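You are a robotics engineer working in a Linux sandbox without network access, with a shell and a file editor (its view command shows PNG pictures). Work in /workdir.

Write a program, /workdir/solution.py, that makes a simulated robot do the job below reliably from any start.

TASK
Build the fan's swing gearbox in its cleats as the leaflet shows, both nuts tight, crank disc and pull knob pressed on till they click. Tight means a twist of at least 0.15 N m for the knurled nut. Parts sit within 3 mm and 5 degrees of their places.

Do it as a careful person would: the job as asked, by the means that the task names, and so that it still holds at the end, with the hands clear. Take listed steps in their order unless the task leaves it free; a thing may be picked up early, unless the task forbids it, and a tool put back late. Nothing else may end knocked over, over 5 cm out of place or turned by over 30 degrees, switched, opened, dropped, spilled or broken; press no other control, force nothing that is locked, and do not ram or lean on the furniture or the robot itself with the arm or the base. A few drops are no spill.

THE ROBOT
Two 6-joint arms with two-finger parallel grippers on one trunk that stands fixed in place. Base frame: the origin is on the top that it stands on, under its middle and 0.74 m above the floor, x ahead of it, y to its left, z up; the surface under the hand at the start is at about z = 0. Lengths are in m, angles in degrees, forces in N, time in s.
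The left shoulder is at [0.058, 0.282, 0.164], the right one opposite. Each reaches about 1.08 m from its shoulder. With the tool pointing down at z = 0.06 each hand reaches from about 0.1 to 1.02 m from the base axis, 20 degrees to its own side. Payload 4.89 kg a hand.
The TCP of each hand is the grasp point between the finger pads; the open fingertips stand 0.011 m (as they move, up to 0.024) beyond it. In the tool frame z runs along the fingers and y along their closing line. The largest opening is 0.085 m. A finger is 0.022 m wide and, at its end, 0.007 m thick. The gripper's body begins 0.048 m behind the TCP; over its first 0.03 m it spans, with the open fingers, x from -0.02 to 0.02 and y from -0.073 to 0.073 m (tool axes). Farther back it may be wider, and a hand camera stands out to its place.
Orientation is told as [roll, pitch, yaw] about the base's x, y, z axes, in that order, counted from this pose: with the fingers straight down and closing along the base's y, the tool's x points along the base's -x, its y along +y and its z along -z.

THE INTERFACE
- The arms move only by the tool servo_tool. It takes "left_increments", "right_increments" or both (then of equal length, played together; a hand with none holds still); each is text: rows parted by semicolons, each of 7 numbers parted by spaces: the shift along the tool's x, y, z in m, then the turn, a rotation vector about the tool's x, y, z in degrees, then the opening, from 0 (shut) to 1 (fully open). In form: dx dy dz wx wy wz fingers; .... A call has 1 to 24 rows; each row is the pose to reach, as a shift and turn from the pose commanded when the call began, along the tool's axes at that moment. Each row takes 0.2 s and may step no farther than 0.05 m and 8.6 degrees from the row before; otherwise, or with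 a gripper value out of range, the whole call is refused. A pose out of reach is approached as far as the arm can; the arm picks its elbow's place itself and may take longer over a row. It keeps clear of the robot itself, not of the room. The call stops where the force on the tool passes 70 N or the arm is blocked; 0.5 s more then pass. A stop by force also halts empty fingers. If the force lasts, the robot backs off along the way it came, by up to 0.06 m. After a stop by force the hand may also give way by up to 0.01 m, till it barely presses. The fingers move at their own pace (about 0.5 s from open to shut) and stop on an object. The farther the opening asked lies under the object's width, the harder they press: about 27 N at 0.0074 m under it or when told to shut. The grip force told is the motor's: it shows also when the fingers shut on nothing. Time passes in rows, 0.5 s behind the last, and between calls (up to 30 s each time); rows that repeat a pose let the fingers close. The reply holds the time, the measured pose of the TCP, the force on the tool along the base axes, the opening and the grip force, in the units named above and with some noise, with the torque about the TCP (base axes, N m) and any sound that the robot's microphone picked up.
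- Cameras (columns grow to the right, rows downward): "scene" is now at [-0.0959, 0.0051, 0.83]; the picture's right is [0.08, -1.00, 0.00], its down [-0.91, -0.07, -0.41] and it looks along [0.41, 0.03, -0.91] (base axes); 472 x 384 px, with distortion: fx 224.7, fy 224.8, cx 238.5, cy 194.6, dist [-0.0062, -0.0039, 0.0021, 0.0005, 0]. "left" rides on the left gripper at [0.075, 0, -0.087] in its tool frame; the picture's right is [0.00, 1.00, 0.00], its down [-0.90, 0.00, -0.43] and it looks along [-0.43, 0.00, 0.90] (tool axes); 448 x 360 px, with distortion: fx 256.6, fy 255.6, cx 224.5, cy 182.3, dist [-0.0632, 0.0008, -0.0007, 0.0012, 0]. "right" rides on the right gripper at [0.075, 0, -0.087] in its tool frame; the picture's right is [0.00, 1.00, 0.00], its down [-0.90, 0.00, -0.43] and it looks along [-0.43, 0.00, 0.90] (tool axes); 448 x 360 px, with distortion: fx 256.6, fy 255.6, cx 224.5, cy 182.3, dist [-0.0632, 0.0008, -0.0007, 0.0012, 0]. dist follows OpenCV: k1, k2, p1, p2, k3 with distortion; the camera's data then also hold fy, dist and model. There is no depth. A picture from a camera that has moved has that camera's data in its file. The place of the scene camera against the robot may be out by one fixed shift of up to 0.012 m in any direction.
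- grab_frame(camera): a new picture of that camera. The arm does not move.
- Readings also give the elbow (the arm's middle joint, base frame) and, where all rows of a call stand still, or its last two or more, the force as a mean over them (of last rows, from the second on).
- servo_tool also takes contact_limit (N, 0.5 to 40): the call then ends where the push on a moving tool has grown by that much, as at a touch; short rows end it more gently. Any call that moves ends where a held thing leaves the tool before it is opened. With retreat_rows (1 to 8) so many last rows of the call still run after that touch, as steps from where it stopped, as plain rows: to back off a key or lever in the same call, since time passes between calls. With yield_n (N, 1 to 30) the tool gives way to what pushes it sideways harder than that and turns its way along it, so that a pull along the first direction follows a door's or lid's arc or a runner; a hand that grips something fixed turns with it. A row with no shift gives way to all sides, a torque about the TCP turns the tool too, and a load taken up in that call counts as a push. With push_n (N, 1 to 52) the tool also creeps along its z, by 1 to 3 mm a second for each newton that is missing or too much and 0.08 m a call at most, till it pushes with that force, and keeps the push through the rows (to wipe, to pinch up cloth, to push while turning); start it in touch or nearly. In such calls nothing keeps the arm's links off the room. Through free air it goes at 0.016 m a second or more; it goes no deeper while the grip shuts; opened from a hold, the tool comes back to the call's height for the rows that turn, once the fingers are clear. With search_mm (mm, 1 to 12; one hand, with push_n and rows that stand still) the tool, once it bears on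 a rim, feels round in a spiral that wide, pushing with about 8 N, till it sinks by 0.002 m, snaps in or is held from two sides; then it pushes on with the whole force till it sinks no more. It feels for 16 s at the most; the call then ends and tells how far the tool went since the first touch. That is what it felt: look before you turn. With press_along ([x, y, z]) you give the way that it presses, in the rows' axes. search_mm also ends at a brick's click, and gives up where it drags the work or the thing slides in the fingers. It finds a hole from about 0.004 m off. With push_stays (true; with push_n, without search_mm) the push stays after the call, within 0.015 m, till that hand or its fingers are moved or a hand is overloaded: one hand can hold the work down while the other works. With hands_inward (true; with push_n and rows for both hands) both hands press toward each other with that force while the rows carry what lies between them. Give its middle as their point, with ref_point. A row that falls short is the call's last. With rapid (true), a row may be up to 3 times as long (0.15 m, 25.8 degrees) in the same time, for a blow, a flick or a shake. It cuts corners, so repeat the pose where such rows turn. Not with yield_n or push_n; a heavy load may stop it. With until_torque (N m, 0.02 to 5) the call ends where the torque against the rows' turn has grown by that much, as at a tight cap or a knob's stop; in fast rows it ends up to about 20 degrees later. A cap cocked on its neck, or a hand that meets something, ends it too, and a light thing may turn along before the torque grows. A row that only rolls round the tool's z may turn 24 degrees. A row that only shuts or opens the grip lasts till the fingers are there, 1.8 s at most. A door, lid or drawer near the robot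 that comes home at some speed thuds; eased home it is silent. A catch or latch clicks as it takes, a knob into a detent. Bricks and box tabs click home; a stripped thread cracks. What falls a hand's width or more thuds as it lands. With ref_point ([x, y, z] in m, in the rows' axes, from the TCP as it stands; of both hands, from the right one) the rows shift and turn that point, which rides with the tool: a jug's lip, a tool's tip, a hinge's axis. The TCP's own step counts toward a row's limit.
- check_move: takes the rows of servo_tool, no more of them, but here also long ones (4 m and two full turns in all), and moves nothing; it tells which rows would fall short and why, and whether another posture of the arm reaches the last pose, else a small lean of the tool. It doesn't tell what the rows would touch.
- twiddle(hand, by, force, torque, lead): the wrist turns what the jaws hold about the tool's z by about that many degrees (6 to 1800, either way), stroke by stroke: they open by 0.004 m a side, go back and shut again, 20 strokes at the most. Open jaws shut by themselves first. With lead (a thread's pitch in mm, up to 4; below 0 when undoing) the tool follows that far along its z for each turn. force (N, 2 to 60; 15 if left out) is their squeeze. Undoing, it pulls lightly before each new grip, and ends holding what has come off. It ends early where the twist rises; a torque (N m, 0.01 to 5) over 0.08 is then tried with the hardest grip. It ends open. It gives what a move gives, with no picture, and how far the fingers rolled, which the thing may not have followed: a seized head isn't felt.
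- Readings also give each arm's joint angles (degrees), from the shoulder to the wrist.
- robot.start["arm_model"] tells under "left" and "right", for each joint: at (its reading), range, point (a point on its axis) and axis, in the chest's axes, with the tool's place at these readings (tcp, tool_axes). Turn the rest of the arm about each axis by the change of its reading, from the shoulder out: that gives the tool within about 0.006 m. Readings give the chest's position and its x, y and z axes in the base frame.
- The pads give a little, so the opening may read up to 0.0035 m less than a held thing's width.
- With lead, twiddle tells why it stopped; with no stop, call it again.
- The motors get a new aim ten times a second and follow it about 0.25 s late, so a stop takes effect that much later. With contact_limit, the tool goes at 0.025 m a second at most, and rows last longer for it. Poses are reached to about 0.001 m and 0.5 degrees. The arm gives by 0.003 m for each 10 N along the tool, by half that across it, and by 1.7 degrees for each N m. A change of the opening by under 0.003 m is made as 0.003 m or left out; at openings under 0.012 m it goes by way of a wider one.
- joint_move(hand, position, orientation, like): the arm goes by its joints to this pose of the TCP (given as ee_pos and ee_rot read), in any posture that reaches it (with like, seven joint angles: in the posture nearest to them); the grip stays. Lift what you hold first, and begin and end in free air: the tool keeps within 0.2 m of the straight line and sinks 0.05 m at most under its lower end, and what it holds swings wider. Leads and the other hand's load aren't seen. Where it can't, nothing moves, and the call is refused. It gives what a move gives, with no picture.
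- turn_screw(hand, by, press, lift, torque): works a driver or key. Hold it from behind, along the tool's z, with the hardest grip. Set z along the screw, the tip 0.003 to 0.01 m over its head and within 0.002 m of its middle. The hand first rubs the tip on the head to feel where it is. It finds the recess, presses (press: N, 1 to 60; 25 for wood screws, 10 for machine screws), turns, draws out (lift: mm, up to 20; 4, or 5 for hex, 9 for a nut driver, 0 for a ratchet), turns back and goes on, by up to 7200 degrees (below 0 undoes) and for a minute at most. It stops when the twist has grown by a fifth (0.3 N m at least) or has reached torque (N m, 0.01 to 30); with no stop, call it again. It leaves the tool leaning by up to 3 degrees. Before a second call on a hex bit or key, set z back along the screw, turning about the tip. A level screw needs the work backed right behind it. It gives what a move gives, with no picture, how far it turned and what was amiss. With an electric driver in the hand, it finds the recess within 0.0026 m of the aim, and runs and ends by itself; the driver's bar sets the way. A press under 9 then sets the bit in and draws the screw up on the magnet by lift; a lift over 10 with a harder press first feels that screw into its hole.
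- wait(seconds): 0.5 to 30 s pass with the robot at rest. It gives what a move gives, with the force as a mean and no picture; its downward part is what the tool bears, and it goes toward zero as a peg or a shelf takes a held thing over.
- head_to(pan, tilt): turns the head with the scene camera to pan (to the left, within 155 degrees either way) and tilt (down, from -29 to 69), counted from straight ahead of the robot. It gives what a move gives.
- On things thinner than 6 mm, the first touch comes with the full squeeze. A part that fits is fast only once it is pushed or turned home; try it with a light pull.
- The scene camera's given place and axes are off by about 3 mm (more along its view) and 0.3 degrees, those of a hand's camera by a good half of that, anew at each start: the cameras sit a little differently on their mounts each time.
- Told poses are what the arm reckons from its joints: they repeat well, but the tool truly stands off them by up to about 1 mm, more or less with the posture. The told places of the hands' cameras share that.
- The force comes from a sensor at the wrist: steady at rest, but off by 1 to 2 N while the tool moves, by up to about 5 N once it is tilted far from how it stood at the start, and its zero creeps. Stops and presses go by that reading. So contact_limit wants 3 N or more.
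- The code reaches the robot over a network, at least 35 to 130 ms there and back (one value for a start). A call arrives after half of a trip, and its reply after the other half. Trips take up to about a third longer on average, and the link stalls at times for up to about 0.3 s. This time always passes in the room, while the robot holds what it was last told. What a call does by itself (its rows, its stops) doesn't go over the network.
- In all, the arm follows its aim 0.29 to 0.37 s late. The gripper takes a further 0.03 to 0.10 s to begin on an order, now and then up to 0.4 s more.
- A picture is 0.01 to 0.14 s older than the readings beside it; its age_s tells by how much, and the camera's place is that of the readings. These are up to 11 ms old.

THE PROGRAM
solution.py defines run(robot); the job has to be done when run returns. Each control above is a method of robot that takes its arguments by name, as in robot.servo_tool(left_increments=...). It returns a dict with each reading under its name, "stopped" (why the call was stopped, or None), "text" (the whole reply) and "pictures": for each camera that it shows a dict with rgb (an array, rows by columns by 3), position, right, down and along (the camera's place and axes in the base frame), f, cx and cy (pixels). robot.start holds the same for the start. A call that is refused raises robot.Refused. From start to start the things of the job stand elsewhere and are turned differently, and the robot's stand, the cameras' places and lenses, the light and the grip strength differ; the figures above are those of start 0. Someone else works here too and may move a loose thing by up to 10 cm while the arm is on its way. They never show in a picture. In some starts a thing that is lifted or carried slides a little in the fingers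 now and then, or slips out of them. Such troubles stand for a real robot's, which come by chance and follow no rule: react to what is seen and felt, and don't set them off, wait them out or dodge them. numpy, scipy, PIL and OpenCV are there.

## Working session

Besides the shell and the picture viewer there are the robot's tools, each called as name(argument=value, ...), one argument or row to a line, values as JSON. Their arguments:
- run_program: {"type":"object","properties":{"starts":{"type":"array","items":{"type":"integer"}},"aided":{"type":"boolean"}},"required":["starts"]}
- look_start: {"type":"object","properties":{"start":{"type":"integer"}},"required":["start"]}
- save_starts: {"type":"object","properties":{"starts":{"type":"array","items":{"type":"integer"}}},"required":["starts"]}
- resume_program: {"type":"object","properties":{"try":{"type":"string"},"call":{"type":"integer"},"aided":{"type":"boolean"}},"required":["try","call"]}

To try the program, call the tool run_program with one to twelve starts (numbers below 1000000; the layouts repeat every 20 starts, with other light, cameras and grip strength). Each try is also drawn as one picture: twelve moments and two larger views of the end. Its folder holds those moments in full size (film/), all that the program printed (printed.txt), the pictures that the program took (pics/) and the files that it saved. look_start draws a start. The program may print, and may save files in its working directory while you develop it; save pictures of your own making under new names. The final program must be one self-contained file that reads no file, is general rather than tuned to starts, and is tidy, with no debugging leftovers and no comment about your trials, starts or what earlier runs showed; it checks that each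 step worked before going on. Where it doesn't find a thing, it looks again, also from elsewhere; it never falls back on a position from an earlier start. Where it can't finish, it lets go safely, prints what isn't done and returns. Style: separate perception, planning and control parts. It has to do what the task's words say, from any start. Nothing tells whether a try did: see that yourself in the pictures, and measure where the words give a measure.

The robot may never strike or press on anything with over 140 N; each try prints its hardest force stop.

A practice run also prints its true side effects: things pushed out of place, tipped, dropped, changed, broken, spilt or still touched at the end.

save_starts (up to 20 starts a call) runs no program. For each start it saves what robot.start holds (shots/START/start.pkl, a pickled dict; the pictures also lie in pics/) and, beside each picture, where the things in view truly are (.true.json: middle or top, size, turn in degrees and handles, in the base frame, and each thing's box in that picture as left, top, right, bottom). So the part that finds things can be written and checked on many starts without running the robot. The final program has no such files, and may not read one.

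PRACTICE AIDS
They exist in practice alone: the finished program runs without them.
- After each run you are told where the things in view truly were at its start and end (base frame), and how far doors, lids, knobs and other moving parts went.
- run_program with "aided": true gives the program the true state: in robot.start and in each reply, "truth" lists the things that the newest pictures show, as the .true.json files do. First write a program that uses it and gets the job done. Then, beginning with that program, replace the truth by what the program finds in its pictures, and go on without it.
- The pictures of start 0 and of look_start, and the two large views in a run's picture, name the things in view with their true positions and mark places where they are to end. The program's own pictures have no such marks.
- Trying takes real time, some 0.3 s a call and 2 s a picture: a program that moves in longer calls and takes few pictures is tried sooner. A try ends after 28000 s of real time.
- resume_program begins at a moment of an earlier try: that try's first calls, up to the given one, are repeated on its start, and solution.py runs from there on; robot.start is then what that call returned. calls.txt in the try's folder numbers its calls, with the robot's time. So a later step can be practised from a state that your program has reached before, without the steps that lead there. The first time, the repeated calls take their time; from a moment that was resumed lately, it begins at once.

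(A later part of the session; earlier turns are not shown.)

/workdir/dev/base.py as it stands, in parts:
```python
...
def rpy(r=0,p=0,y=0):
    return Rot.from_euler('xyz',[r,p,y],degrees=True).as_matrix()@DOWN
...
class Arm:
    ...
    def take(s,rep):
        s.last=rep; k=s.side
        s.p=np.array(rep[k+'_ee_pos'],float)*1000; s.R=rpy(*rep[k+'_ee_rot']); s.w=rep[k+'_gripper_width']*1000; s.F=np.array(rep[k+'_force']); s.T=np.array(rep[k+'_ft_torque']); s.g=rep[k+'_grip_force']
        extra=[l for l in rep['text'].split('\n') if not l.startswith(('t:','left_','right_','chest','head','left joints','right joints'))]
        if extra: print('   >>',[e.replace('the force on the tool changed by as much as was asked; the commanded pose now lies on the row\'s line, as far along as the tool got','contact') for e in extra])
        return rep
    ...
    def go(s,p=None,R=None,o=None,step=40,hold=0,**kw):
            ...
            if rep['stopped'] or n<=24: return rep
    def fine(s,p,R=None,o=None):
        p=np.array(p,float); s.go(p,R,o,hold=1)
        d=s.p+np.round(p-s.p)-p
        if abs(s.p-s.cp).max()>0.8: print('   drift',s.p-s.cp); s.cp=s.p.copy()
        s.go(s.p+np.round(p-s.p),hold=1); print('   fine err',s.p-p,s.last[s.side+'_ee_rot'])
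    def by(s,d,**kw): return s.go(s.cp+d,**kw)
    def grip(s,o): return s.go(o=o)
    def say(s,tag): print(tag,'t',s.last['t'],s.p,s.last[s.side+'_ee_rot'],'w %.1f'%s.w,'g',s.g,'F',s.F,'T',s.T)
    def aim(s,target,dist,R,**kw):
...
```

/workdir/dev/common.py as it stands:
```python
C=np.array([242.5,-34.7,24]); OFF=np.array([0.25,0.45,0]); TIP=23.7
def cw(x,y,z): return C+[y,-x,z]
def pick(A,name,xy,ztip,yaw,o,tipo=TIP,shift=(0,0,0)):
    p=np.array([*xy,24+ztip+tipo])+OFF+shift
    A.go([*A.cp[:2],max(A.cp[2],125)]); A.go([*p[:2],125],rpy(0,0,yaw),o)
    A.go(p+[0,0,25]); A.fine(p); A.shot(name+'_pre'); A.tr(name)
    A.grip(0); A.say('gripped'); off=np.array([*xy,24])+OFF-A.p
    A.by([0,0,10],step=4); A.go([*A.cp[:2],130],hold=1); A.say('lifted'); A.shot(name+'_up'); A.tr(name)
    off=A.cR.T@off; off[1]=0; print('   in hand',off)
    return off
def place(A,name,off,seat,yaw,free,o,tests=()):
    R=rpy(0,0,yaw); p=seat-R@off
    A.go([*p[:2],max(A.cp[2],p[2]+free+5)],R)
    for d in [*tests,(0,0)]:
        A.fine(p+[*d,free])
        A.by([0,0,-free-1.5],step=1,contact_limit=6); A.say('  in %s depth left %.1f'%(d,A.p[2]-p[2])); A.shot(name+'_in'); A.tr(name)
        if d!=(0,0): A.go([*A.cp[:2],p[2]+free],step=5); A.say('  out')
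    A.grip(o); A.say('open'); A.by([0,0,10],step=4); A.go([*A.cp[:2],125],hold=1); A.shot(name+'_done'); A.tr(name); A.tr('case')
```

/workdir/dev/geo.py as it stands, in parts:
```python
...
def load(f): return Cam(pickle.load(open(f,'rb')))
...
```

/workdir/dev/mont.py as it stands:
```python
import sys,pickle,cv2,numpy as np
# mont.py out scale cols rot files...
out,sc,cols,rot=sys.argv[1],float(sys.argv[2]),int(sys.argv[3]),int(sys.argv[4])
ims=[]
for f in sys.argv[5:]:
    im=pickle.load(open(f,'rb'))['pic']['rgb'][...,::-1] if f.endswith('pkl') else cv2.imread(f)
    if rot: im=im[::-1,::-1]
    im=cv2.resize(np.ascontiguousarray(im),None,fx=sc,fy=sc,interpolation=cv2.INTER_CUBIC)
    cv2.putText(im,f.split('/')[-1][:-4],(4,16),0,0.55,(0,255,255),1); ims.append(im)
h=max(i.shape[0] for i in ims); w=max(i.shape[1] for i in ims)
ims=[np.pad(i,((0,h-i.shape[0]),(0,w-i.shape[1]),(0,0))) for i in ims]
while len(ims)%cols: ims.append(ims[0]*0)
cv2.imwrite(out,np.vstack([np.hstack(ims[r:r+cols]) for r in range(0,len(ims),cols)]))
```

resume_program(
  try="runs/013_start0",
  call=280,
  aided=true,
)

```text
start 0: the program ran to its end; ended at 744 s after 137 calls; force stops 0; side effects: none; picture: runs/014_start0/film.png
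truly, at the start (base frame, m): worm shaft middle [0.227, 0.085, 0.039], turned -90.0 degrees; bearing block middle [0.207, 0.15, 0.03], turned -90.0 degrees; bearing block middle [0.262, 0.15, 0.03], turned -90.0 degrees; large crank gear middle [0.322, 0.09, 0.047], turned -90.0 degrees; worm wheel middle [0.217, 0.22, 0.032], turned -90.0 degrees; clutch ring middle [0.287, 0.22, 0.028], turned -90.0 degrees; gearbox cover middle [0.317, -0.185, 0.039], turned -90.0 degrees; knurled nut middle [0.207, -0.285, 0.031], turned -90.0 degrees; knurled nut middle [0.267, -0.285, 0.031], turned -90.0 degrees; crank disc middle [0.217, -0.16, 0.035], turned -90.0 degrees; pull knob middle [0.217, -0.22, 0.04], turned -90.0 degrees; leaflet middle [0.599, -0.051, 0.133], turned -91.0 degrees; blue job board middle [0.327, -0.035, 0.02], turned -90.0 degrees; gear case middle [0.242, -0.035, 0.05], turned -90.0 degrees; blue work shorts middle [0.49, -0.547, 0.004], its own corners (two of the hem, then the upper outer ends) [[0.254, -0.363, 0.002], [0.253, -0.374, 0.008], [0.731, -0.492, 0.007], [0.731, -0.488, -0.002]], the middle of its top edge [0.73, -0.687, 0.0], 53% lying open
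truly, at the end (base frame, m): worm shaft middle [0.242, -0.003, 0.044], turned -90.0 degrees; gearbox cover middle [0.242, -0.035, 0.051], turned -90.0 degrees; knurled nut middle [0.242, 0.02, 0.073], turned 167.0 degrees; knurled nut middle [0.242, -0.09, 0.072], turned -124.0 degrees; crank disc middle [0.242, -0.053, 0.077], turned -89.0 degrees; pull knob middle [0.242, -0.025, 0.086], turned -90.0 degrees; gear case middle [0.242, -0.035, 0.05], turned -90.0 degrees; blue job board middle [0.327, -0.035, 0.02], turned -90.0 degrees; leaflet middle [0.599, -0.051, 0.133], turned -91.0 degrees
, -0.025, 0.087] yaw -90.0 tilt 4 [0.071, 0.103] {}
  depth left 4.6 t 725.3 [242.5 -24.2 114.4] [0.4, -0.2, -90.0] w 18.9 g 26.6 F [ 0.4 -2.   7.2] T [ 0.17 -0.2  -0.01]
    truth pull knob [0.242, -0.025, 0.087] yaw -90.0 tilt 4 [0.071, 0.103] {}
  depth left 4.5 t 726.2 [242.6 -24.5 114.3] [0.5, 0.0, -90.0] w 18.9 g 27.0 F [ 0.7 -1.3 10.1] T [ 0.26 -0.16 -0.01]
    truth pull knob [0.243, -0.025, 0.086] yaw -90.0 tilt 4 [0.07, 0.103] {}
   >> ['heard: snap']
  depth left 3.7 t 727.2 [242.7 -24.1 113.5] [0.6, -0.2, -90.0] w 18.9 g 26.6 F [ 1.1 -2.6 10.7] T [ 0.19 -0.26 -0.01]
    truth pull knob [0.243, -0.025, 0.086] yaw -90.0 tilt 3 [0.069, 0.102] {}
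  depth left 3.7 t 728.2 [242.8 -24.4 113.5] [0.5, 0.0, -90.0] w 18.9 g 26.8 F [ 0.  -1.5 13.1] T [ 0.23 -0.25 -0.01]
    truth pull knob [0.243, -0.025, 0.086] yaw -90.0 tilt 4 [0.069, 0.102] {}
  depth left 3.7 t 729.2 [243.  -24.2 113.5] [0.5, 0.0, -90.0] w 18.9 g 26.9 F [-0.3 -2.  15.8] T [ 0.19 -0.16  0.  ]
    truth pull knob [0.243, -0.025, 0.086] yaw -90.0 tilt 4 [0.069, 0.102] {}
  depth left 3.8 t 730.2 [243.3 -23.4 113.6] [0.5, -0.1, -90.0] w 18.9 g 27.1 F [-0.5 -2.7 18.7] T [ 0.12 -0.13 -0.01]
    truth pull knob [0.243, -0.024, 0.086] yaw -90.0 tilt 4 [0.069, 0.102] {}
  depth left 3.6 t 731.1 [243.5 -23.4 113.4] [0.5, 0.0, -90.0] w 18.9 g 26.6 F [-0.8 -2.5 20.6] T [ 0.18 -0.12 -0.01]
    truth pull knob [0.243, -0.024, 0.086] yaw -90.0 tilt 4 [0.069, 0.102] {}
  depth left 2.3 t 732.1 [242.5 -23.7 112.1] [0.4, 0.0, -90.0] w 18.9 g 26.8 F [-1.2 -2.1 20.8] T [ 0.15  0.04 -0.01]
    truth pull knob [0.243, -0.025, 0.086] yaw -90.0 tilt 1 [0.07, 0.101] {}
  depth left 1.9 t 733.0 [242.5 -23.7 111.7] [0.4, 0.0, -90.0] w 18.9 g 26.9 F [-0.9 -2.2 22.9] T [ 0.14  0.04 -0.01]
    truth pull knob [0.243, -0.024, 0.086] yaw -90.0 tilt 1 [0.07, 0.101] {}
  depth left 1.9 t 734.1 [243.1 -23.5 111.7] [0.4, 0.0, -90.0] w 18.9 g 27.7 F [-1.2 -2.6 23.1] T [ 0.2  -0.01  0.  ]
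    truth pull knob [0.243, -0.024, 0.086] yaw -90.0 tilt 1 [0.07, 0.101] {}
  depth left 0.3 t 735.1 [242.9 -23.7 110.1] [0.4, 0.0, -90.0] w 18.9 g 26.4 F [-1.2 -3.  23. ] T [ 0.27  0.01 -0.01]
    truth pull knob [0.243, -0.024, 0.086] yaw -90.0 tilt 1 [0.07, 0.101] {}
  depth left 0.0 t 736.0 [242.7 -23.7 109.8] [0.4, 0.0, -90.0] w 18.9 g 27.1 F [-1.5 -2.8 23. ] T [ 0.24 -0.02  0.  ]
    truth pull knob [0.243, -0.024, 0.086] yaw -90.0 tilt 1 [0.07, 0.101] {}
    truth pull knob [0.242, -0.025, 0.086] yaw -90.0 tilt 0 [0.07, 0.101] {}
```

```bash
cd /workdir; r=$(ls -d runs/* | tail -1); cut -c1-170 $r/printed.txt | head -70
```

```text
   >> ['taken']
   fine err [1.5  0.12 0.  ] [0.0, -15.2, -89.9]
at t 519.0 [ 208.2 -278.4   52.2] [0.0, -15.2, -89.9] w 34.9 g 0.1 F [-0.9 -1.2 -0.3] T [ 0.17 -0.12  0.04]
gripped t 520.2 [ 208.2 -278.4   52.2] [0.0, -15.2, -89.9] w 23.0 g 26.8 F [-0.9 -1.1 -0.1] T [ 0.16 -0.14  0.03]
    truth knurled nut [0.207, -0.285, 0.061] yaw -90.0 tilt 2 [0.054, 0.068] {}
    truth knurled nut [0.241, -0.09, 0.072] yaw -125.0 tilt 0 [0.066, 0.079] {}
   >> ['stopped in row 7 (right hand): contact']
down t 525.6 [ 267.3 -278.1   52.2] [0.0, -15.2, -89.9] w 22.7 g 26.7 F [-0.3 -0.6 -0.2] T [ 0.08 -0.03  0.02]
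    truth knurled nut [0.268, -0.285, 0.031] yaw -90.0 tilt 0 [0.024, 0.037] {}
    truth knurled nut [0.241, -0.09, 0.072] yaw -125.0 tilt 0 [0.066, 0.079] {}
   fine err [ 0.  -0.2 -0.5] [0.2, 0.0, 0.0]
    truth knurled nut [0.268, -0.285, 0.031] yaw -90.0 tilt 0 [0.024, 0.037] {}
    truth knurled nut [0.241, -0.09, 0.072] yaw -125.0 tilt 0 [0.066, 0.079] {}
gripped t 537.7 [ 267.1 -284.8   51.2] [-0.3, -0.1, 0.0] w 22.7 g 26.9 F [-0.5 -1.4  0.3] T [ 0.17 -0.13  0.  ]
lifted t 540.3 [ 267.  -284.6  130. ] [-0.3, 0.0, 0.0] w 22.7 g 27.2 F [-0.3 -1.4 -1.2] T [ 0.21 -0.05 -0.02]
    truth knurled nut [0.268, -0.285, 0.109] yaw -90.0 tilt 0 [0.103, 0.116] {}
    truth knurled nut [0.241, -0.09, 0.072] yaw -125.0 tilt 0 [0.066, 0.079] {}
   in hand [ 0.4  0.  27.2]
   fine err [-0.3  0.3  0.2] [0.0, 0.0, 0.0]
   >> ['stopped in row 9 (right hand): contact']
  depth left 6.8 t 547.4 [242.3  20.2 100. ] [0.1, 0.0, 0.0] w 22.7 g 26.7 F [-0.7 -0.6 -0.8] T [ 0.08  0.02 -0.02]
    truth knurled nut [0.243, 0.02, 0.08] yaw -90.0 tilt 0 [0.073, 0.087] {}
    truth knurled nut [0.242, -0.09, 0.072] yaw -124.0 tilt 0 [0.066, 0.079] {}
   >> ['fingers rolled: 1000.0', 'strokes: 7']
tw left 5.4 t 607.1 [242.5  19.9  98.6] [-0.3, -0.4, -100.3] w 34.9 g 0.0 F [ 0.1 -1.9  0. ] T [0.25 0.03 0.02]
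    truth knurled nut [0.243, 0.02, 0.075] yaw -14.0 tilt 0 [0.069, 0.082] {}
    truth knurled nut [0.241, -0.09, 0.072] yaw -125.0 tilt 0 [0.066, 0.079] {}
    truth gear case [0.242, -0.035, 0.05] yaw -91.0 tilt 0 [0.024, 0.075] {}
   >> ['fingers rolled: 900.0', 'strokes: 6']
tw left 4.1 t 664.8 [242.6  20.   97.3] [-0.8, 0.0, -99.9] w 34.9 g 0.0 F [-0.6 -2.1 -0.4] T [ 0.29 -0.07  0.  ]
    truth knurled nut [0.242, 0.02, 0.073] yaw 166.0 tilt 0 [0.067, 0.08] {}
    truth knurled nut [0.241, -0.09, 0.072] yaw -124.0 tilt 0 [0.066, 0.079] {}
    truth gear case [0.242, -0.035, 0.05] yaw -90.0 tilt 0 [0.024, 0.075] {}
   drift [ 0.  -0.2  1. ]
   fine err [-0.1  0.  -0.1] [0.1, -0.1, -90.0]
    truth crank disc [0.217, -0.16, 0.035] yaw -90.0 tilt 0 [0.024, 0.046] {}
gripped t 677.9 [ 216.6 -159.6   54.5] [0.1, -0.1, -90.0] w 29.4 g 26.5 F [-1.3 -1.8 -0.4] T [ 0.24 -0.2  -0.01]
lifted t 680.5 [ 216.5 -159.8  129.5] [0.1, -0.2, -90.0] w 29.4 g 26.5 F [ 0.2 -1.7 -0.6] T [ 0.23  0.02 -0.02]
    truth crank disc [0.217, -0.16, 0.11] yaw -90.0 tilt 0 [0.099, 0.121] {}
   in hand [-0.   0.  30.5]
   drift [-0.4  0.8 -0.1]
   fine err [-0.2 -0.8 -0.4] [0.1, -0.2, -90.0]
   >> ['stopped in row 14 (right hand): contact']
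  depth left 6.8 t 687.4 [242.2 -52.8 103.3] [0.1, -0.2, -90.0] w 29.4 g 26.8 F [-0.3 -1.   0.8] T [ 0.14 -0.02  0.  ]
    truth crank disc [0.242, -0.053, 0.084] yaw -90.0 tilt 0 [0.073, 0.095] {}
  depth left 6.9 t 688.4 [242.4 -53.3 103.4] [0.1, -0.1, -90.0] w 29.4 g 27.5 F [-0.6 -0.4  2.5] T [ 0.13 -0.01  0.  ]
    truth crank disc [0.243, -0.054, 0.084] yaw -90.0 tilt 0 [0.073, 0.095] {}
  depth left 6.7 t 689.4 [242.4 -52.8 103.2] [0.1, -0.1, -90.0] w 29.4 g 26.2 F [-1.  -0.9  5.3] T [0.14 0.04 0.01]
    truth crank disc [0.243, -0.053, 0.084] yaw -90.0 tilt 0 [0.073, 0.095] {}
  depth left 6.6 t 690.4 [242.5 -52.5 103.1] [0.1, -0.1, -90.0] w 29.4 g 27.0 F [-1.8 -1.5  8.3] T [ 0.11  0.01 -0.01]
    truth crank disc [0.243, -0.053, 0.084] yaw -90.0 tilt 0 [0.073, 0.095] {}
  depth left 6.6 t 691.3 [242.6 -52.7 103.1] [0.0, 0.0, -90.0] w 29.4 g 27.0 F [-2.2 -0.7 10.5] T [0.16 0.07 0.  ]
    truth crank disc [0.243, -0.053, 0.084] yaw -90.0 tilt 0 [0.073, 0.095] {}
  depth left 1.3 t 692.3 [241.4 -54.   97.8] [0.1, -0.2, -90.0] w 29.4 g 27.2 F [-0.6 -1.2  0.8] T [ 0.23 -0.07 -0.01]
    truth crank disc [0.242, -0.054, 0.079] yaw -90.0 tilt 0 [0.068, 0.09] {}
  depth left 1.2 t 693.4 [241.4 -53.7  97.7] [0.1, -0.1, -90.0] w 29.4 g 26.7 F [-0.7 -1.3  1.4] T [ 0.23 -0.08 -0.01]
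    truth crank disc [0.242, -0.054, 0.078] yaw -90.0 tilt 0 [0.067, 0.089] {}
  depth left 1.1 t 694.4 [241.5 -53.6  97.6] [0.1, -0.1, -90.0] w 29.4 g 26.6 F [-1.1 -1.6  3. ] T [ 0.25 -0.1  -0.01]
    truth crank disc [0.242, -0.054, 0.078] yaw -90.0 tilt 0 [0.067, 0.089] {}
  depth left 1.1 t 695.4 [241.6 -53.5  97.6] [0.1, -0.2, -90.0] w 29.4 g 26.6 F [-1.2 -2.1  6. ] T [ 0.21 -0.06  0.  ]
    truth crank disc [0.242, -0.054, 0.078] yaw -90.0 tilt 0 [0.067, 0.089] {}
  depth left 1.0 t 696.3 [242.1 -53.2  97.5] [0.1, -0.2, -90.0] w 29.4 g 26.2 F [-1.7 -2.4  8.5] T [ 0.18 -0.07  0.  ]
    truth crank disc [0.242, -0.053, 0.078] yaw -90.0 tilt 0 [0.067, 0.089] {}
  depth left 1.0 t 697.3 [242.3 -52.9  97.5] [0.1, -0.2, -90.0] w 29.4 g 26.3 F [-2.3 -2.7 11.3] T [ 0.16 -0.07 -0.01]
    truth crank disc [0.243, -0.053, 0.078] yaw -90.0 tilt 0 [0.067, 0.089] {}
  depth left 0.9 t 698.2 [242.5 -53.1  97.4] [0.1, 0.0, -90.0] w 29.4 g 26.4 F [-2.6 -1.4 13.8] T [ 0.2   0.04 -0.01]
    truth crank disc [0.243, -0.053, 0.078] yaw -90.0 tilt 0 [0.067, 0.089] {}
  depth left 0.8 t 699.2 [242.3 -52.7  97.3] [0.3, -0.1, -90.0] w 29.4 g 26.7 F [-0.7 -3.  16.1] T [0.17 0.   0.  ]
    truth crank disc [0.243, -0.053, 0.078] yaw -90.0 tilt 0 [0.067, 0.089] {}
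   >> ['heard: snap']
```

```bash
cd /workdir; r=$(ls -d runs/* | tail -1); cut -c1-170 $r/printed.txt | sed -n 70,92p; python dev/mont.py /tmp/a.png 1.4 3 1 $r/{lean,lean2,discin,discdone,knobin,end}.pkl; echo $r/film.png
```

```text
   >> ['heard: snap']
  depth left -0.4 t 700.1 [242.2 -53.1  96.1] [-0.1, -0.1, -90.0] w 29.4 g 27.2 F [-3.6 -1.8 17.7] T [0.11 0.15 0.  ]
    truth crank disc [0.243, -0.053, 0.077] yaw -90.0 tilt 0 [0.066, 0.088] {}
  depth left -0.4 t 701.1 [242.2 -53.1  96.1] [-0.1, 0.0, -90.0] w 29.4 g 26.7 F [-4.  -1.7 19.7] T [0.11 0.12 0.  ]
    truth crank disc [0.243, -0.053, 0.077] yaw -90.0 tilt 0 [0.066, 0.088] {}
    truth crank disc [0.243, -0.053, 0.077] yaw -89.0 tilt 0 [0.066, 0.088] {}
   drift [-0.7 -1.   0.3]
   fine err [1.3 0.5 0. ] [0.2, -0.2, -90.0]
    truth pull knob [0.217, -0.22, 0.04] yaw -90.0 tilt 0 [0.024, 0.055] {}
gripped t 711.6 [ 218.1 -219.1   67.8] [0.2, -0.2, -90.0] w 18.9 g 26.0 F [ 0.3 -1.6  0.2] T [ 0.21 -0.05 -0.01]
lifted t 714.2 [ 217.8 -219.2  130. ] [0.2, -0.2, -90.0] w 18.9 g 26.8 F [-0.2 -1.  -1. ] T [ 0.13 -0.03 -0.02]
    truth pull knob [0.218, -0.22, 0.102] yaw -90.0 tilt 4 [0.086, 0.118] {}
   in hand [-0.5  0.  43.8]
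   drift [ 0.7  0.9 -0.6]
   fine err [-0.5 -0.7  0.7] [0.2, -0.2, -90.0]
   >> ['stopped in row 18 (right hand): contact']
  depth left 5.2 t 722.4 [242.8 -24.5 115. ] [0.3, -0.2, -90.0] w 18.9 g 26.8 F [-0.2 -1.3  1.9] T [ 0.19 -0.16  0.01]
    truth pull knob [0.242, -0.025, 0.087] yaw -90.0 tilt 4 [0.071, 0.103] {}
  depth left 5.2 t 723.4 [242.4 -24.6 115. ] [0.4, -0.2, -90.0] w 18.9 g 26.4 F [ 1.2 -1.4  2.4] T [ 0.21 -0.16  0.  ]
    truth pull knob [0.242, -0.025, 0.087] yaw -90.0 tilt 4 [0.071, 0.103] {}
  depth left 4.7 t 724.3 [242.8 -24.3 114.5] [0.4, -0.2, -90.0] w 18.9 g 26.2 F [ 0.2 -1.6  4.1] T [ 0.22 -0.17  0.01]
    truth pull knob [0.243, -0.025, 0.087] yaw -90.0 tilt 4 [0.071, 0.103] {}
  depth left 4.6 t 725.3 [242.5 -24.2 114.4] [0.4, -0.2, -90.0] w 18.9 g 26.6 F [ 0.4 -2.   7.2] T [ 0.17 -0.2  -0.01]
runs/014_start0/film.png
```

View /tmp/a.png

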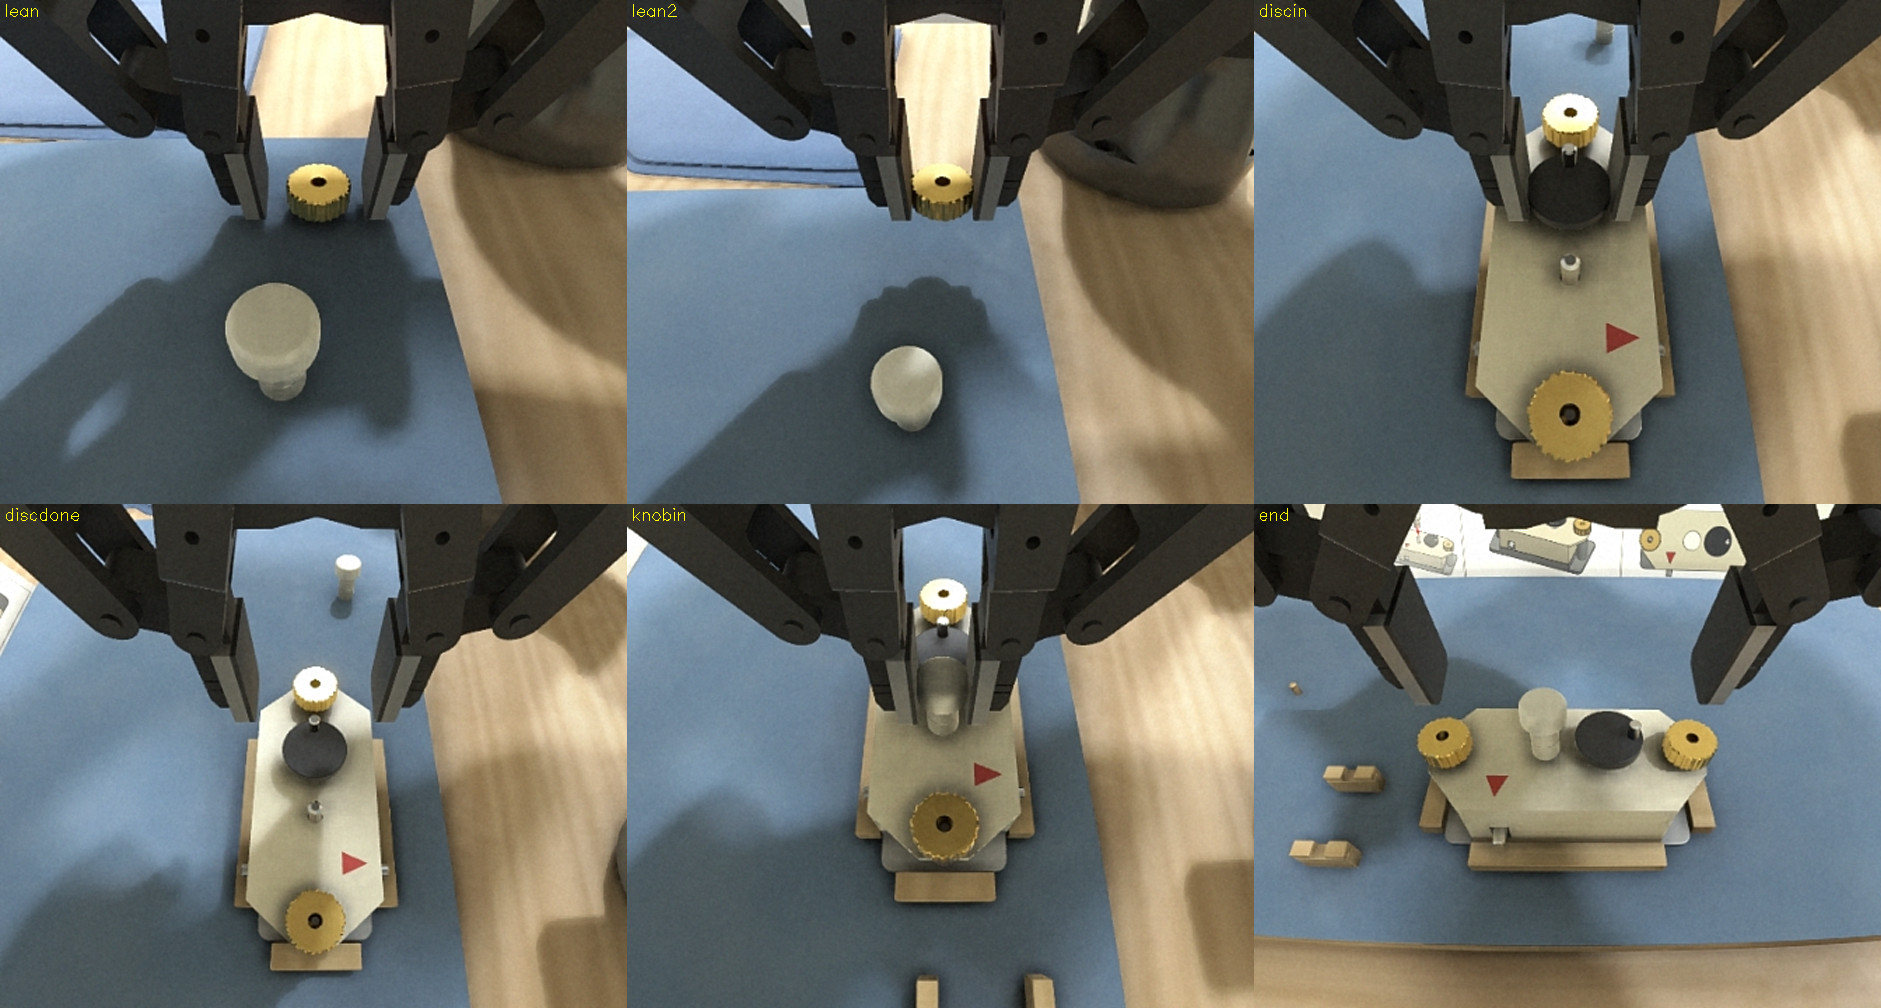

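View /workdir/runs/014_start0/film.png

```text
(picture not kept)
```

```bash
cd /workdir; python - <<'E'
import re
s=open('dev/base.py').read()
a=s.index('    def fine'); b=s.index('    def by')
s=s[:a]+'''    def fine(s,p,R=None,o=None):
        p=np.array(p,float); s.go(p,R,o,hold=1)
        for k in range(3):
            d=np.round((p-s.p)*0.85)
            if not d.any(): break
            s.go(s.cp+d,hold=1)
        s.err=s.p-p
'''+s[b:]
s=s.replace("if extra: print","extra=[e for e in extra if e!='taken']\n        if extra: print")
s+='''    def get(s,name,near=None):
        rep=s.r.wait(seconds=0.5) if 0 else s.r.grab_frame(camera=s.side)
        T=[t for t in rep['truth'] if name in t['name']]
        if near is not None: T.sort(key=lambda t:np.linalg.norm(np.array(t['centre'][:2])*1000-near[:2]))
        return T[0]
    def st(s,name):
        t=s.get(name,s.p); return '%s yaw %d tilt %d z %d'%([round(v*1000) for v in t['centre'][:2]],t['yaw'],t['tilt'],round(t['foot_top_z'][0]*1000)-24)
'''
open('dev/base.py','w').write(s)
E
cat > dev/e11.py <<'E'
def tilts(A,name,xy,cases,o):
    A.go([*A.cp[:2],max(A.cp[2],125)]); A.go([*xy,125],rpy(),o); 
    for zt,yaw,dx,dy in cases:
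        R=rpy(0,0,yaw); A.go([*A.cp[:2],110],R,o); xy=np.array(A.get(name,A.p)['centre'][:2])*1000
        p=np.array([*xy,24+zt+TIP])+OFF+R@[dx,dy,0]
        A.go([*p[:2],110]); A.fine(p); A.grip(0); a=A.st(name); w=A.w
        A.by([0,0,15],step=5,hold=1); b=A.st(name)
        A.by([0,0,-20],step=1,contact_limit=8); c=A.st(name); A.by([0,0,15],step=5,hold=1); d=A.st(name)
        A.by([0,0,-20],step=1,contact_limit=4); A.grip(o)
        print(name,(zt,yaw,dx,dy),'w %.1f'%w,'| grip',a,'| lift',b[-12:],'| press',c[-12:],'| lift',d[-12:])
    A.go([*A.cp[:2],125])
def run(robot):
    L=Arm(robot,'left'); Rr=Arm(robot,'right')
    Rr.go([450,-280,300]); L.go([400,200,280]); L.go([300,100,200],rpy())
    off=pick(L,'worm shaft',(227,85),8,90,82,tipo=15.3)
    place(L,'worm shaft',off,cw(-31.5,0,20-15.3),90,16,80)
    off=pick(L,'crank gear',(322,90),20,0,26)
    place(L,'crank gear',off,cw(18,0,6),0,20,19)
    off=pick(L,'spindle',(327,160),36,90,18)
    for yaw in(96,102,108,114,90):
        R=rpy(0,0,yaw); p=cw(-10,0,5)-R@off; L.go([*p[:2],L.cp[2]],R); L.fine(p+[0,0,13]); L.by([0,0,-16],step=1,contact_limit=10); L.say('spindle %d left %.1f'%(yaw,L.p[2]-p[2])); print(L.st('spindle'),L.st('crank gear'))
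        if yaw!=90: L.go([*L.cp[:2],p[2]+13],step=5)
    L.grip(13)
    off=pick(L,'worm wheel',(217,220),10.3,90,28)
    for yaw in(94,98,102,106,90):
        R=rpy(0,0,yaw); p=cw(-10,0,15)-R@off; L.go([*p[:2],L.cp[2]],R); L.fine(p+[0,0,44 if yaw==94 else 15]); L.go([*L.cp[:2],p[2]-3],step=2,contact_limit=10); L.say('wheel %d left %.1f'%(yaw,L.p[2]-p[2])); print(L.st('worm wheel'),L.st('spindle'))
        if yaw!=90: L.go([*L.cp[:2],p[2]+15],step=5)
    L.grip(22)
    tilts(L,'ring',(287,220),[(2,0,0,0),(2,90,0,0),(2,90,3,0),(1,45,3,1.5),(4,20,0,1.5),(1,10,3,0)],32)
    L.go([400,200,280],rpy()); L.go([450,280,300],rpy()); OFF[:]=[-0.3,0.4,0]
    tilts(Rr,'knob',(217,-220),[(20,0,0,0),(20,-90,0,0),(20,-90,0,1.5),(12,-45,0,1.5),(12,-20,0,0),(24,-10,0,0)],30)
    tilts(Rr,'nut',(267,-285),[(4,0,0,0),(4,-10,0,1.5),(2,-20,0,0),(7,-30,0,0)],34)
E
cat dev/base.py dev/common.py dev/e11.py > solution.py
```

```text
(no output)
```

run_program(
  starts=[0],
  aided=true,
)

```text
start 0: the program ran to its end; ended at 442 s after 355 calls; force stops 0; side effects: none; picture: runs/015_start0/film.png
truly, at the start (base frame, m): worm shaft middle [0.227, 0.085, 0.039], turned -90.0 degrees; bearing block middle [0.207, 0.15, 0.03], turned -90.0 degrees; bearing block middle [0.262, 0.15, 0.03], turned -90.0 degrees; large crank gear middle [0.322, 0.09, 0.047], turned -90.0 degrees; worm wheel middle [0.217, 0.22, 0.032], turned -90.0 degrees; clutch ring middle [0.287, 0.22, 0.028], turned -90.0 degrees; gearbox cover middle [0.317, -0.185, 0.039], turned -90.0 degrees; knurled nut middle [0.207, -0.285, 0.031], turned -90.0 degrees; knurled nut middle [0.267, -0.285, 0.031], turned -90.0 degrees; crank disc middle [0.217, -0.16, 0.035], turned -90.0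 degrees; pull knob middle [0.217, -0.22, 0.04], turned -90.0 degrees; leaflet middle [0.599, -0.051, 0.133], turned -91.0 degrees; blue job board middle [0.327, -0.035, 0.02], turned -90.0 degrees; gear case middle [0.242, -0.035, 0.05], turned -90.0 degrees; blue work shorts middle [0.49, -0.547, 0.004], its own corners (two of the hem, then the upper outer ends) [[0.254, -0.363, 0.002], [0.253, -0.374, 0.008], [0.731, -0.492, 0.007], [0.731, -0.488, -0.002]], the middle of its top edge [0.73, -0.687, 0.0], 53% lying open
truly, at the end (base frame, m): worm shaft middle [0.242, -0.004, 0.044], turned -90.0 degrees; bearing block middle [0.207, 0.15, 0.03], turned -90.0 degrees; bearing block middle [0.262, 0.15, 0.03], turned -90.0 degrees; large crank gear middle [0.242, -0.053, 0.053], turned -90.0 degrees; worm wheel middle [0.242, -0.025, 0.047], turned -90.0 degrees; clutch ring middle [0.286, 0.222, 0.028], turned -91.0 degrees; gearbox cover middle [0.317, -0.185, 0.039], turned -90.0 degrees; knurled nut middle [0.207, -0.285, 0.031], turned -90.0 degrees; knurled nut middle [0.269, -0.282, 0.031], turned -89.0 degrees; crank disc middle [0.217, -0.16, 0.035], turned -90.0 degrees; pull knob middle [0.218, -0.219, 0.04], turned -90.0 degrees; gear case middle [0.242, -0.035, 0.05], turned -90.0 degrees; blue job board middle [0.327, -0.035, 0.02], turned -90.0 degrees; blue work shorts middle [0.49, -0.547, 0.004], its own corners (two of the hem, then the upper outer ends) [[0.254, -0.363, 0.002], [0.253, -0.374, 0.008], [0.731, -0.492, 0.007], [0.731, -0.488, -0.002]], the middle of its top edge [0.73, -0.687, 0.0], 53% lying open; leaflet middle [0.599, -0.051, 0.133], turned -91.0 degrees
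 tilt 2 z 15
   >> ['stopped in row 18 (left hand): contact']
   >> ['stopped in row 17 (left hand): contact']
ring (1, 10, 3, 0) w 19.5 | grip [286, 223] yaw -91 tilt 0 z 0 | lift  tilt 0 z 16 | press 1 tilt 0 z 0 | lift  tilt 0 z 15
   >> ['stopped in row 17 (right hand): contact']
   >> ['stopped in row 17 (right hand): contact']
knob (20, 0, 0, 0) w 18.9 | grip [217, -220] yaw -90 tilt 2 z 0 | lift  tilt 2 z 14 | press 0 tilt 2 z 0 | lift  tilt 2 z 15
   >> ['stopped in row 18 (right hand): contact']
   >> ['stopped in row 18 (right hand): contact']
knob (20, -90, 0, 0) w 18.9 | grip [217, -220] yaw -90 tilt 0 z 0 | lift  tilt 0 z 15 | press 0 tilt 0 z 0 | lift  tilt 0 z 15
   >> ['stopped in row 17 (right hand): contact']
   >> ['stopped in row 17 (right hand): contact']
knob (20, -90, 0, 1.5) w 18.9 | grip [218, -220] yaw -90 tilt 2 z 0 | lift  tilt 2 z 15 | press 0 tilt 2 z 0 | lift  tilt 2 z 14
   >> ['stopped in row 18 (right hand): contact']
   >> ['stopped in row 17 (right hand): contact']
knob (12, -45, 0, 1.5) w 18.2 | grip [219, -218] yaw -90 tilt 6 z -1 | lift  tilt 6 z 14 | press  tilt 6 z -1 | lift  tilt 6 z 14
   >> ['stopped in row 18 (right hand): contact']
   >> ['stopped in row 17 (right hand): contact']
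knob (12, -20, 0, 0) w 18.9 | grip [218, -219] yaw -90 tilt 0 z 0 | lift  tilt 0 z 15 | press 0 tilt 0 z 0 | lift  tilt 0 z 15
   >> ['stopped in row 17 (right hand): contact']
   >> ['stopped in row 17 (right hand): contact']
knob (24, -10, 0, 0) w 17.9 | grip [218, -219] yaw -90 tilt 1 z 0 | lift  tilt 1 z 15 | press 0 tilt 1 z 0 | lift  tilt 1 z 14
   >> ['stopped in row 19 (right hand): contact']
   >> ['stopped in row 17 (right hand): contact']
nut (4, 0, 0, 0) w 23.0 | grip [267, -284] yaw -90 tilt 2 z 0 | lift  tilt 2 z 14 | press 0 tilt 1 z 0 | lift  tilt 1 z 15
   >> ['stopped in row 18 (right hand): contact']
   >> ['stopped in row 17 (right hand): contact']
nut (4, -10, 0, 1.5) w 22.4 | grip [267, -282] yaw -89 tilt 1 z 0 | lift  tilt 1 z 14 | press 9 tilt 1 z 0 | lift  tilt 1 z 15
   >> ['stopped in row 18 (right hand): contact']
   >> ['stopped in row 18 (right hand): contact']
nut (2, -20, 0, 0) w 23.0 | grip [268, -282] yaw -88 tilt 2 z 0 | lift  tilt 2 z 15 | press 9 tilt 1 z 0 | lift  tilt 1 z 15
   >> ['stopped in row 18 (right hand): contact']
   >> ['stopped in row 18 (right hand): contact']
nut (7, -30, 0, 0) w 22.7 | grip [269, -282] yaw -89 tilt 0 z 0 | lift  tilt 0 z 15 | press 9 tilt 0 z 0 | lift  tilt 0 z 14
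```

```bash
cd /workdir; r=$(ls -d runs/* | tail -1); grep -v '>>' $r/printed.txt | cut -c1-170 | head -50
```

```text
    truth worm shaft [0.227, 0.085, 0.039] yaw -90.0 tilt 0 [0.033, 0.045] {}
gripped t 12.8 [227.   85.6  47.5] [-0.1, -0.1, 90.1] w 72.0 g 27.4 F [0.5 0.2 0.4] T [-0.04  0.06  0.  ]
lifted t 15.4 [227.2  85.5 130.4] [-0.1, -0.1, 90.1] w 72.0 g 26.2 F [ 0.9  0.3 -1.6] T [-0.06  0.14 -0.01]
    truth worm shaft [0.227, 0.085, 0.122] yaw -90.0 tilt 0 [0.115, 0.129] {}
   in hand [ 0.15  0.   23.5 ]
  in (0, 0) depth left -0.3 t 22.3 [242.3  -2.8  51.9] [-0.2, 0.0, 90.1] w 72.0 g 26.9 F [0.3 1.2 3.2] T [-0.1   0.05  0.01]
    truth worm shaft [0.242, -0.003, 0.044] yaw -90.0 tilt 0 [0.037, 0.05] {}
open t 23.5 [242.1  -2.8  50.7] [-0.2, 0.0, 90.1] w 80.6 g 0.0 F [0.4 0.3 0.4] T [-0.05  0.04  0.02]
    truth worm shaft [0.242, -0.003, 0.044] yaw -90.0 tilt 0 [0.038, 0.05] {}
    truth gear case [0.242, -0.035, 0.05] yaw -90.0 tilt 0 [0.024, 0.075] {}
    truth large crank gear [0.322, 0.09, 0.047] yaw -90.0 tilt 0 [0.024, 0.069] {}
gripped t 33.2 [322.   90.2  67.6] [0.0, 0.0, 0.1] w 14.1 g 26.5 F [1.  0.2 0.6] T [-0.03  0.16  0.  ]
lifted t 35.7 [322.   90.3 129.7] [0.0, 0.0, 0.1] w 14.1 g 26.9 F [ 1.1  0.  -0.4] T [0.01 0.14 0.  ]
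    truth large crank gear [0.322, 0.09, 0.109] yaw -90.0 tilt 0 [0.086, 0.131] {}
   in hand [-0.25  0.   43.6 ]
  in (0, 0) depth left -0.1 t 43.6 [242.2 -52.6  73.5] [0.0, 0.0, 0.1] w 14.1 g 26.9 F [0.5 0.3 4. ] T [ 0.04  0.14 -0.01]
    truth large crank gear [0.242, -0.053, 0.053] yaw -90.0 tilt 0 [0.03, 0.075] {}
open t 44.8 [241.9 -52.7  72.6] [0.0, 0.0, 0.1] w 18.9 g 0.0 F [ 0.6 -0.1  0.8] T [ 0.01  0.08 -0.01]
    truth large crank gear [0.242, -0.053, 0.053] yaw -90.0 tilt 0 [0.03, 0.075] {}
    truth gear case [0.242, -0.035, 0.05] yaw -90.0 tilt 0 [0.024, 0.075] {}
    truth pinion spindle [0.327, 0.16, 0.05] yaw -90.0 tilt 0 [0.024, 0.075] {}
gripped t 54.6 [326.9 160.3  84.1] [-0.1, -0.1, 90.0] w 6.1 g 25.2 F [0.7 0.7 0.6] T [-0.08  0.12  0.  ]
lifted t 57.0 [326.6 160.3 129.9] [-0.1, -0.1, 90.0] w 6.1 g 25.0 F [ 0.6  0.6 -0.1] T [-0.09  0.09 -0.01]
    truth pinion spindle [0.327, 0.16, 0.095] yaw -90.0 tilt 0 [0.07, 0.121] {}
   in hand [-0.15  0.   60.1 ]
spindle 96 left 0.0 t 63.9 [242.4 -24.8  89.1] [0.0, -0.1, 96.0] w 6.1 g 25.1 F [-0.1  1.8  8.7] T [0.01 0.19 0.02]
[242, -25] yaw -84 tilt 0 z 5 [242, -53] yaw -90 tilt 0 z 6
spindle 102 left -0.1 t 71.4 [242.6 -24.9  89. ] [0.0, -0.1, 102.0] w 6.1 g 25.3 F [-0.5  1.6  8.4] T [0.06 0.13 0.  ]
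[242, -25] yaw -78 tilt 0 z 5 [242, -53] yaw -90 tilt 0 z 6
spindle 108 left -0.1 t 78.8 [242.8 -24.6  89. ] [0.0, -0.2, 107.9] w 6.1 g 25.1 F [-0.6  1.8  8.7] T [0.03 0.14 0.  ]
[242, -25] yaw -72 tilt 0 z 5 [242, -53] yaw -90 tilt 0 z 6
spindle 114 left 0.1 t 86.6 [242.6 -25.2  89.2] [0.0, -0.1, 114.0] w 6.1 g 25.8 F [0.8 0.7 1.4] T [-0.12  0.08  0.01]
[242, -25] yaw -66 tilt 0 z 5 [242, -53] yaw -90 tilt 0 z 6
spindle 90 left -0.3 t 94.3 [242.7 -24.9  88.8] [0.1, -0.2, 90.2] w 6.1 g 24.5 F [-0.3  1.8  8.3] T [-0.02  0.16 -0.01]
[242, -25] yaw -90 tilt 0 z 5 [242, -53] yaw -90 tilt 0 z 6
    truth worm wheel [0.217, 0.22, 0.032] yaw -90.0 tilt 0 [0.024, 0.039] {}
gripped t 102.2 [216.9 220.4  58.4] [0.0, -0.1, 90.2] w 16.0 g 26.4 F [0.9 0.1 1. ] T [-0.01  0.13  0.  ]
lifted t 104.8 [216.9 220.2 129.5] [0.1, -0.1, 90.2] w 16.0 g 26.5 F [0.7 0.2 0. ] T [-0.04  0.1  -0.03]
    truth worm wheel [0.217, 0.22, 0.103] yaw -90.0 tilt 0 [0.095, 0.11] {}
   in hand [-0.05  0.   34.4 ]
wheel 94 left -0.5 t 113.5 [242.7 -25.1  72.9] [-0.1, 0.1, 94.3] w 16.0 g 26.7 F [-0.1  1.4  8.1] T [0.03 0.17 0.  ]
[242, -26] yaw -86 tilt 0 z 15 [242, -25] yaw -90 tilt 0 z 5
wheel 98 left -0.2 t 119.6 [242.8 -25.   73.2] [-0.2, 0.2, 97.9] w 16.0 g 26.6 F [-0.7  1.6  8.6] T [-0.02  0.07 -0.01]
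[242, -26] yaw -82 tilt 0 z 15 [242, -25] yaw -90 tilt 0 z 5
wheel 102 left -0.3 t 125.7 [242.6 -25.   73.1] [-0.2, 0.2, 102.1] w 16.0 g 26.4 F [0.4 0.4 1. ] T [-0.04  0.07  0.01]
[242, -25] yaw -78 tilt 0 z 15 [242, -25] yaw -90 tilt 0 z 5
wheel 106 left -0.3 t 131.9 [242.6 -25.   73.1] [-0.2, 0.2, 105.9] w 16.0 g 26.2 F [0.3 0.1 1.1] T [-0.03  0.04  0.01]
[242, -25] yaw -74 tilt 0 z 15 [242, -25] yaw -90 tilt 0 z 5
wheel 90 left -0.4 t 138.2 [242.7 -25.   73. ] [-0.2, 0.2, 90.3] w 16.0 g 26.7 F [-0.2  1.7  8.8] T [0.02 0.17 0.  ]
[242, -25] yaw -90 tilt 0 z 15 [242, -26] yaw -90 tilt 0 z 5
```

```bash
cd /workdir; grep ^ring runs/015_start0/printed.txt | cut -c1-150; python - <<'E'
import pickle,json,numpy as np
for k in range(20):
    d=pickle.load(open(f'shots/{k}/start.pkl','rb'))
    T=json.load(open(f'shots/{k}/pics/000_scene.true.json'))
    T=T if isinstance(T,list) else T.get('things',T)
    b=[t for t in T if 'board' in t['name']]
    other=[(t['name'],t.get('centre')) for t in T if not any(n in t['name'] for n in('board','worm','block','gear','clutch','nut','disc','knob','spindle'))]
    print(k,d['left_ee_pos'],d['left_ee_rot'],d['right_ee_pos'],d['right_ee_rot'],d['chest position'],[(t['centre'],t['yaw']) for t in b],other)
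E
```

```text
ring (2, 0, 0, 0) w 19.8 | grip [287, 220] yaw -90 tilt 3 z 1 | lift  tilt 3 z 15 | press 0 tilt 2 z 0 | lift  tilt 2 z 16
ring (2, 90, 0, 0) w 19.8 | grip [288, 220] yaw -90 tilt 1 z 1 | lift  tilt 1 z 15 | press 0 tilt 1 z 0 | lift  tilt 1 z 15
ring (2, 90, 3, 0) w 19.8 | grip [288, 220] yaw -90 tilt 3 z 0 | lift  tilt 3 z 15 | press 0 tilt 3 z 0 | lift  tilt 3 z 15
ring (1, 45, 3, 1.5) w 19.8 | grip [286, 221] yaw -89 tilt 2 z 2 | lift  tilt 2 z 16 | press 9 tilt 2 z 1 | lift  tilt 2 z 16
ring (4, 20, 0, 1.5) w 19.8 | grip [286, 222] yaw -90 tilt 4 z 1 | lift  tilt 4 z 16 | press 0 tilt 2 z 0 | lift  tilt 2 z 15
ring (1, 10, 3, 0) w 19.5 | grip [286, 223] yaw -91 tilt 0 z 0 | lift  tilt 0 z 16 | press 1 tilt 0 z 0 | lift  tilt 0 z 15
0 [0.6311, 0.2779, 0.2804] [0.0, 0.0, 0.1] [0.5187, -0.2133, 0.2996] [0.0, 0.0, 0.0] [-0.0, -0.0002, 0.1638] [([0.327, -0.035, 0.02], -90.0)] [('leaflet', [0.599, -0.051, 0.133]), ('blue work shorts', [0.49, -0.547, 0.004])]
1 [0.4111, 0.522, 0.3644] [0.1, 0.0, -0.2] [0.4746, -0.0044, 0.275] [0.0, 0.0, 0.0] [-0.0, 0.0001, 0.1641] [([0.327, 0.065, 0.02], -90.0)] [('leaflet', [0.601, 0.048, 0.133])]
2 [0.576, 0.4037, 0.3529] [0.0, -0.1, 0.0] [0.4732, -0.0371, 0.2941] [0.0, 0.0, 0.0] [-0.0, 0.0, 0.164] [([0.327, 0.015, 0.02], -90.0)] [('leaflet', [0.602, 0.016, 0.133])]
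3 [0.5067, 0.4578, 0.3492] [0.0, 0.0, 0.0] [0.5579, -0.0586, 0.3443] [0.0, 0.0, 0.0] [0.0, 0.0001, 0.1642] [([0.277, 0.015, 0.02], -90.0)] [('leaflet', [0.547, 0.015, 0.133])]
4 [0.591, 0.2771, 0.286] [0.0, 0.0, 0.0] [0.5964, -0.1578, 0.2723] [0.0, 0.0, 0.0] [0.0001, -0.0, 0.1639] [([0.327, -0.035, 0.02], -90.0)] [('leaflet', [0.597, -0.035, 0.133])]
5 [0.5834, 0.404, 0.2966] [0.0, -0.1, 0.0] [0.5509, -0.1061, 0.2919] [0.1, 0.0, 0.0] [0.0, 0.0, 0.1639] [([0.277, 0.015, 0.02], -90.0)] [('leaflet', [0.547, 0.015, 0.133])]
6 [0.5074, 0.2395, 0.3245] [0.0, -0.1, 0.0] [0.5386, -0.1576, 0.3236] [0.0, 0.0, 0.0] [0.0001, -0.0, 0.164] [([0.327, -0.035, 0.02], -90.0)] [('leaflet', [0.597, -0.035, 0.133])]
7 [0.6653, 0.3657, 0.2883] [0.0, 0.0, 0.0] [0.5432, -0.142, 0.3578] [0.0, -0.1, -0.1] [0.0002, -0.0, 0.1641] [([0.327, -0.035, 0.02], -90.0)] [('leaflet', [0.597, -0.035, 0.133])]
8 [0.5334, 0.2914, 0.3426] [0.0, 0.0, 0.0] [0.5417, -0.1469, 0.2962] [0.0, 0.0, 0.0] [0.0001, -0.0003, 0.1642] [([0.327, -0.035, 0.02], -90.0)] [('leaflet', [0.597, -0.035, 0.133])]
9 [0.659, 0.38, 0.2966] [0.0, 0.0, 0.0] [0.5413, -0.1494, 0.3199] [0.0, -0.1, 0.0] [-0.0, 0.0001, 0.164] [([0.327, -0.035, 0.02], -90.0)] [('leaflet', [0.597, -0.035, 0.133])]
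10 [0.6244, 0.2822, 0.2952] [0.0, 0.0, 0.0] [0.5434, -0.1418, 0.3472] [0.0, 0.0, 0.0] [-0.0001, -0.0001, 0.1639] [([0.327, -0.035, 0.02], -90.0)] [('leaflet', [0.597, -0.035, 0.133])]
11 [0.5303, 0.3028, 0.2798] [-0.3, 0.0, 0.1] [0.509, -0.2372, 0.3042] [0.0, -0.1, 0.0] [-0.0, -0.0, 0.164] [([0.327, -0.035, 0.02], -90.0)] [('leaflet', [0.597, -0.035, 0.133]), ('blue work shorts', [0.49, -0.547, 0.004])]
12 [0.5025, 0.2501, 0.3508] [0.0, 0.0, 0.0] [0.5076, -0.2384, 0.3304] [0.0, 0.1, 0.0] [0.0001, -0.0, 0.1639] [([0.327, -0.035, 0.02], -90.0)] [('leaflet', [0.597, -0.035, 0.133]), ('blue work shorts', [0.49, -0.547, 0.004])]
13 [0.5612, 0.2671, 0.3622] [0.0, 0.0, 0.0] [0.5405, -0.1505, 0.3185] [0.0, 0.0, 0.0] [0.0001, 0.0001, 0.1639] [([0.327, -0.035, 0.02], -90.0)] [('leaflet', [0.597, -0.035, 0.133])]
14 [0.5652, 0.3287, 0.3321] [0.0, 0.1, 0.1] [0.5579, -0.2452, 0.3505] [0.0, -0.1, 0.1] [0.0001, -0.0001, 0.1639] [] [('leaflet', [0.597, -0.035, 0.133])]
15 [0.5279, 0.3254, 0.3512] [0.0, 0.0, 0.0] [0.5109, -0.2319, 0.3321] [0.0, 0.0, 0.0] [0.0001, 0.0, 0.164] [([0.327, -0.035, 0.02], -90.0)] [('leaflet', [0.597, -0.035, 0.133])]
16 [0.5101, 0.2333, 0.3385] [0.0, -0.1, 0.0] [0.5212, -0.2079, 0.3445] [0.0, 0.0, 0.0] [-0.0002, -0.0, 0.1639] [([0.327, -0.035, 0.02], -90.0)] [('leaflet', [0.597, -0.035, 0.133])]
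17 [0.4992, 0.2568, 0.3514] [0.0, 0.0, 0.0] [0.5887, -0.2764, 0.3347] [0.0, 0.0, 0.0] [-0.0001, 0.0001, 0.1639] [] [('leaflet', [0.597, -0.035, 0.133]), ('blue work shorts', [0.49, -0.547, 0.004])]
18 [0.6004, 0.2983, 0.3093] [0.0, 0.0, 0.0] [0.5154, -0.2217, 0.3398] [0.0, 0.0, 0.0] [-0.0001, -0.0002, 0.1641] [([0.327, -0.035, 0.02], -90.0)] [('leaflet', [0.597, -0.035, 0.133])]
19 [0.5123, 0.2292, 0.2763] [0.1, 0.1, 0.0] [0.5404, -0.151, 0.289] [0.0, -0.1, 0.0] [-0.0, 0.0, 0.164] [([0.327, -0.035, 0.02], -90.0)] [('leaflet', [0.597, -0.035, 0.133])]
```

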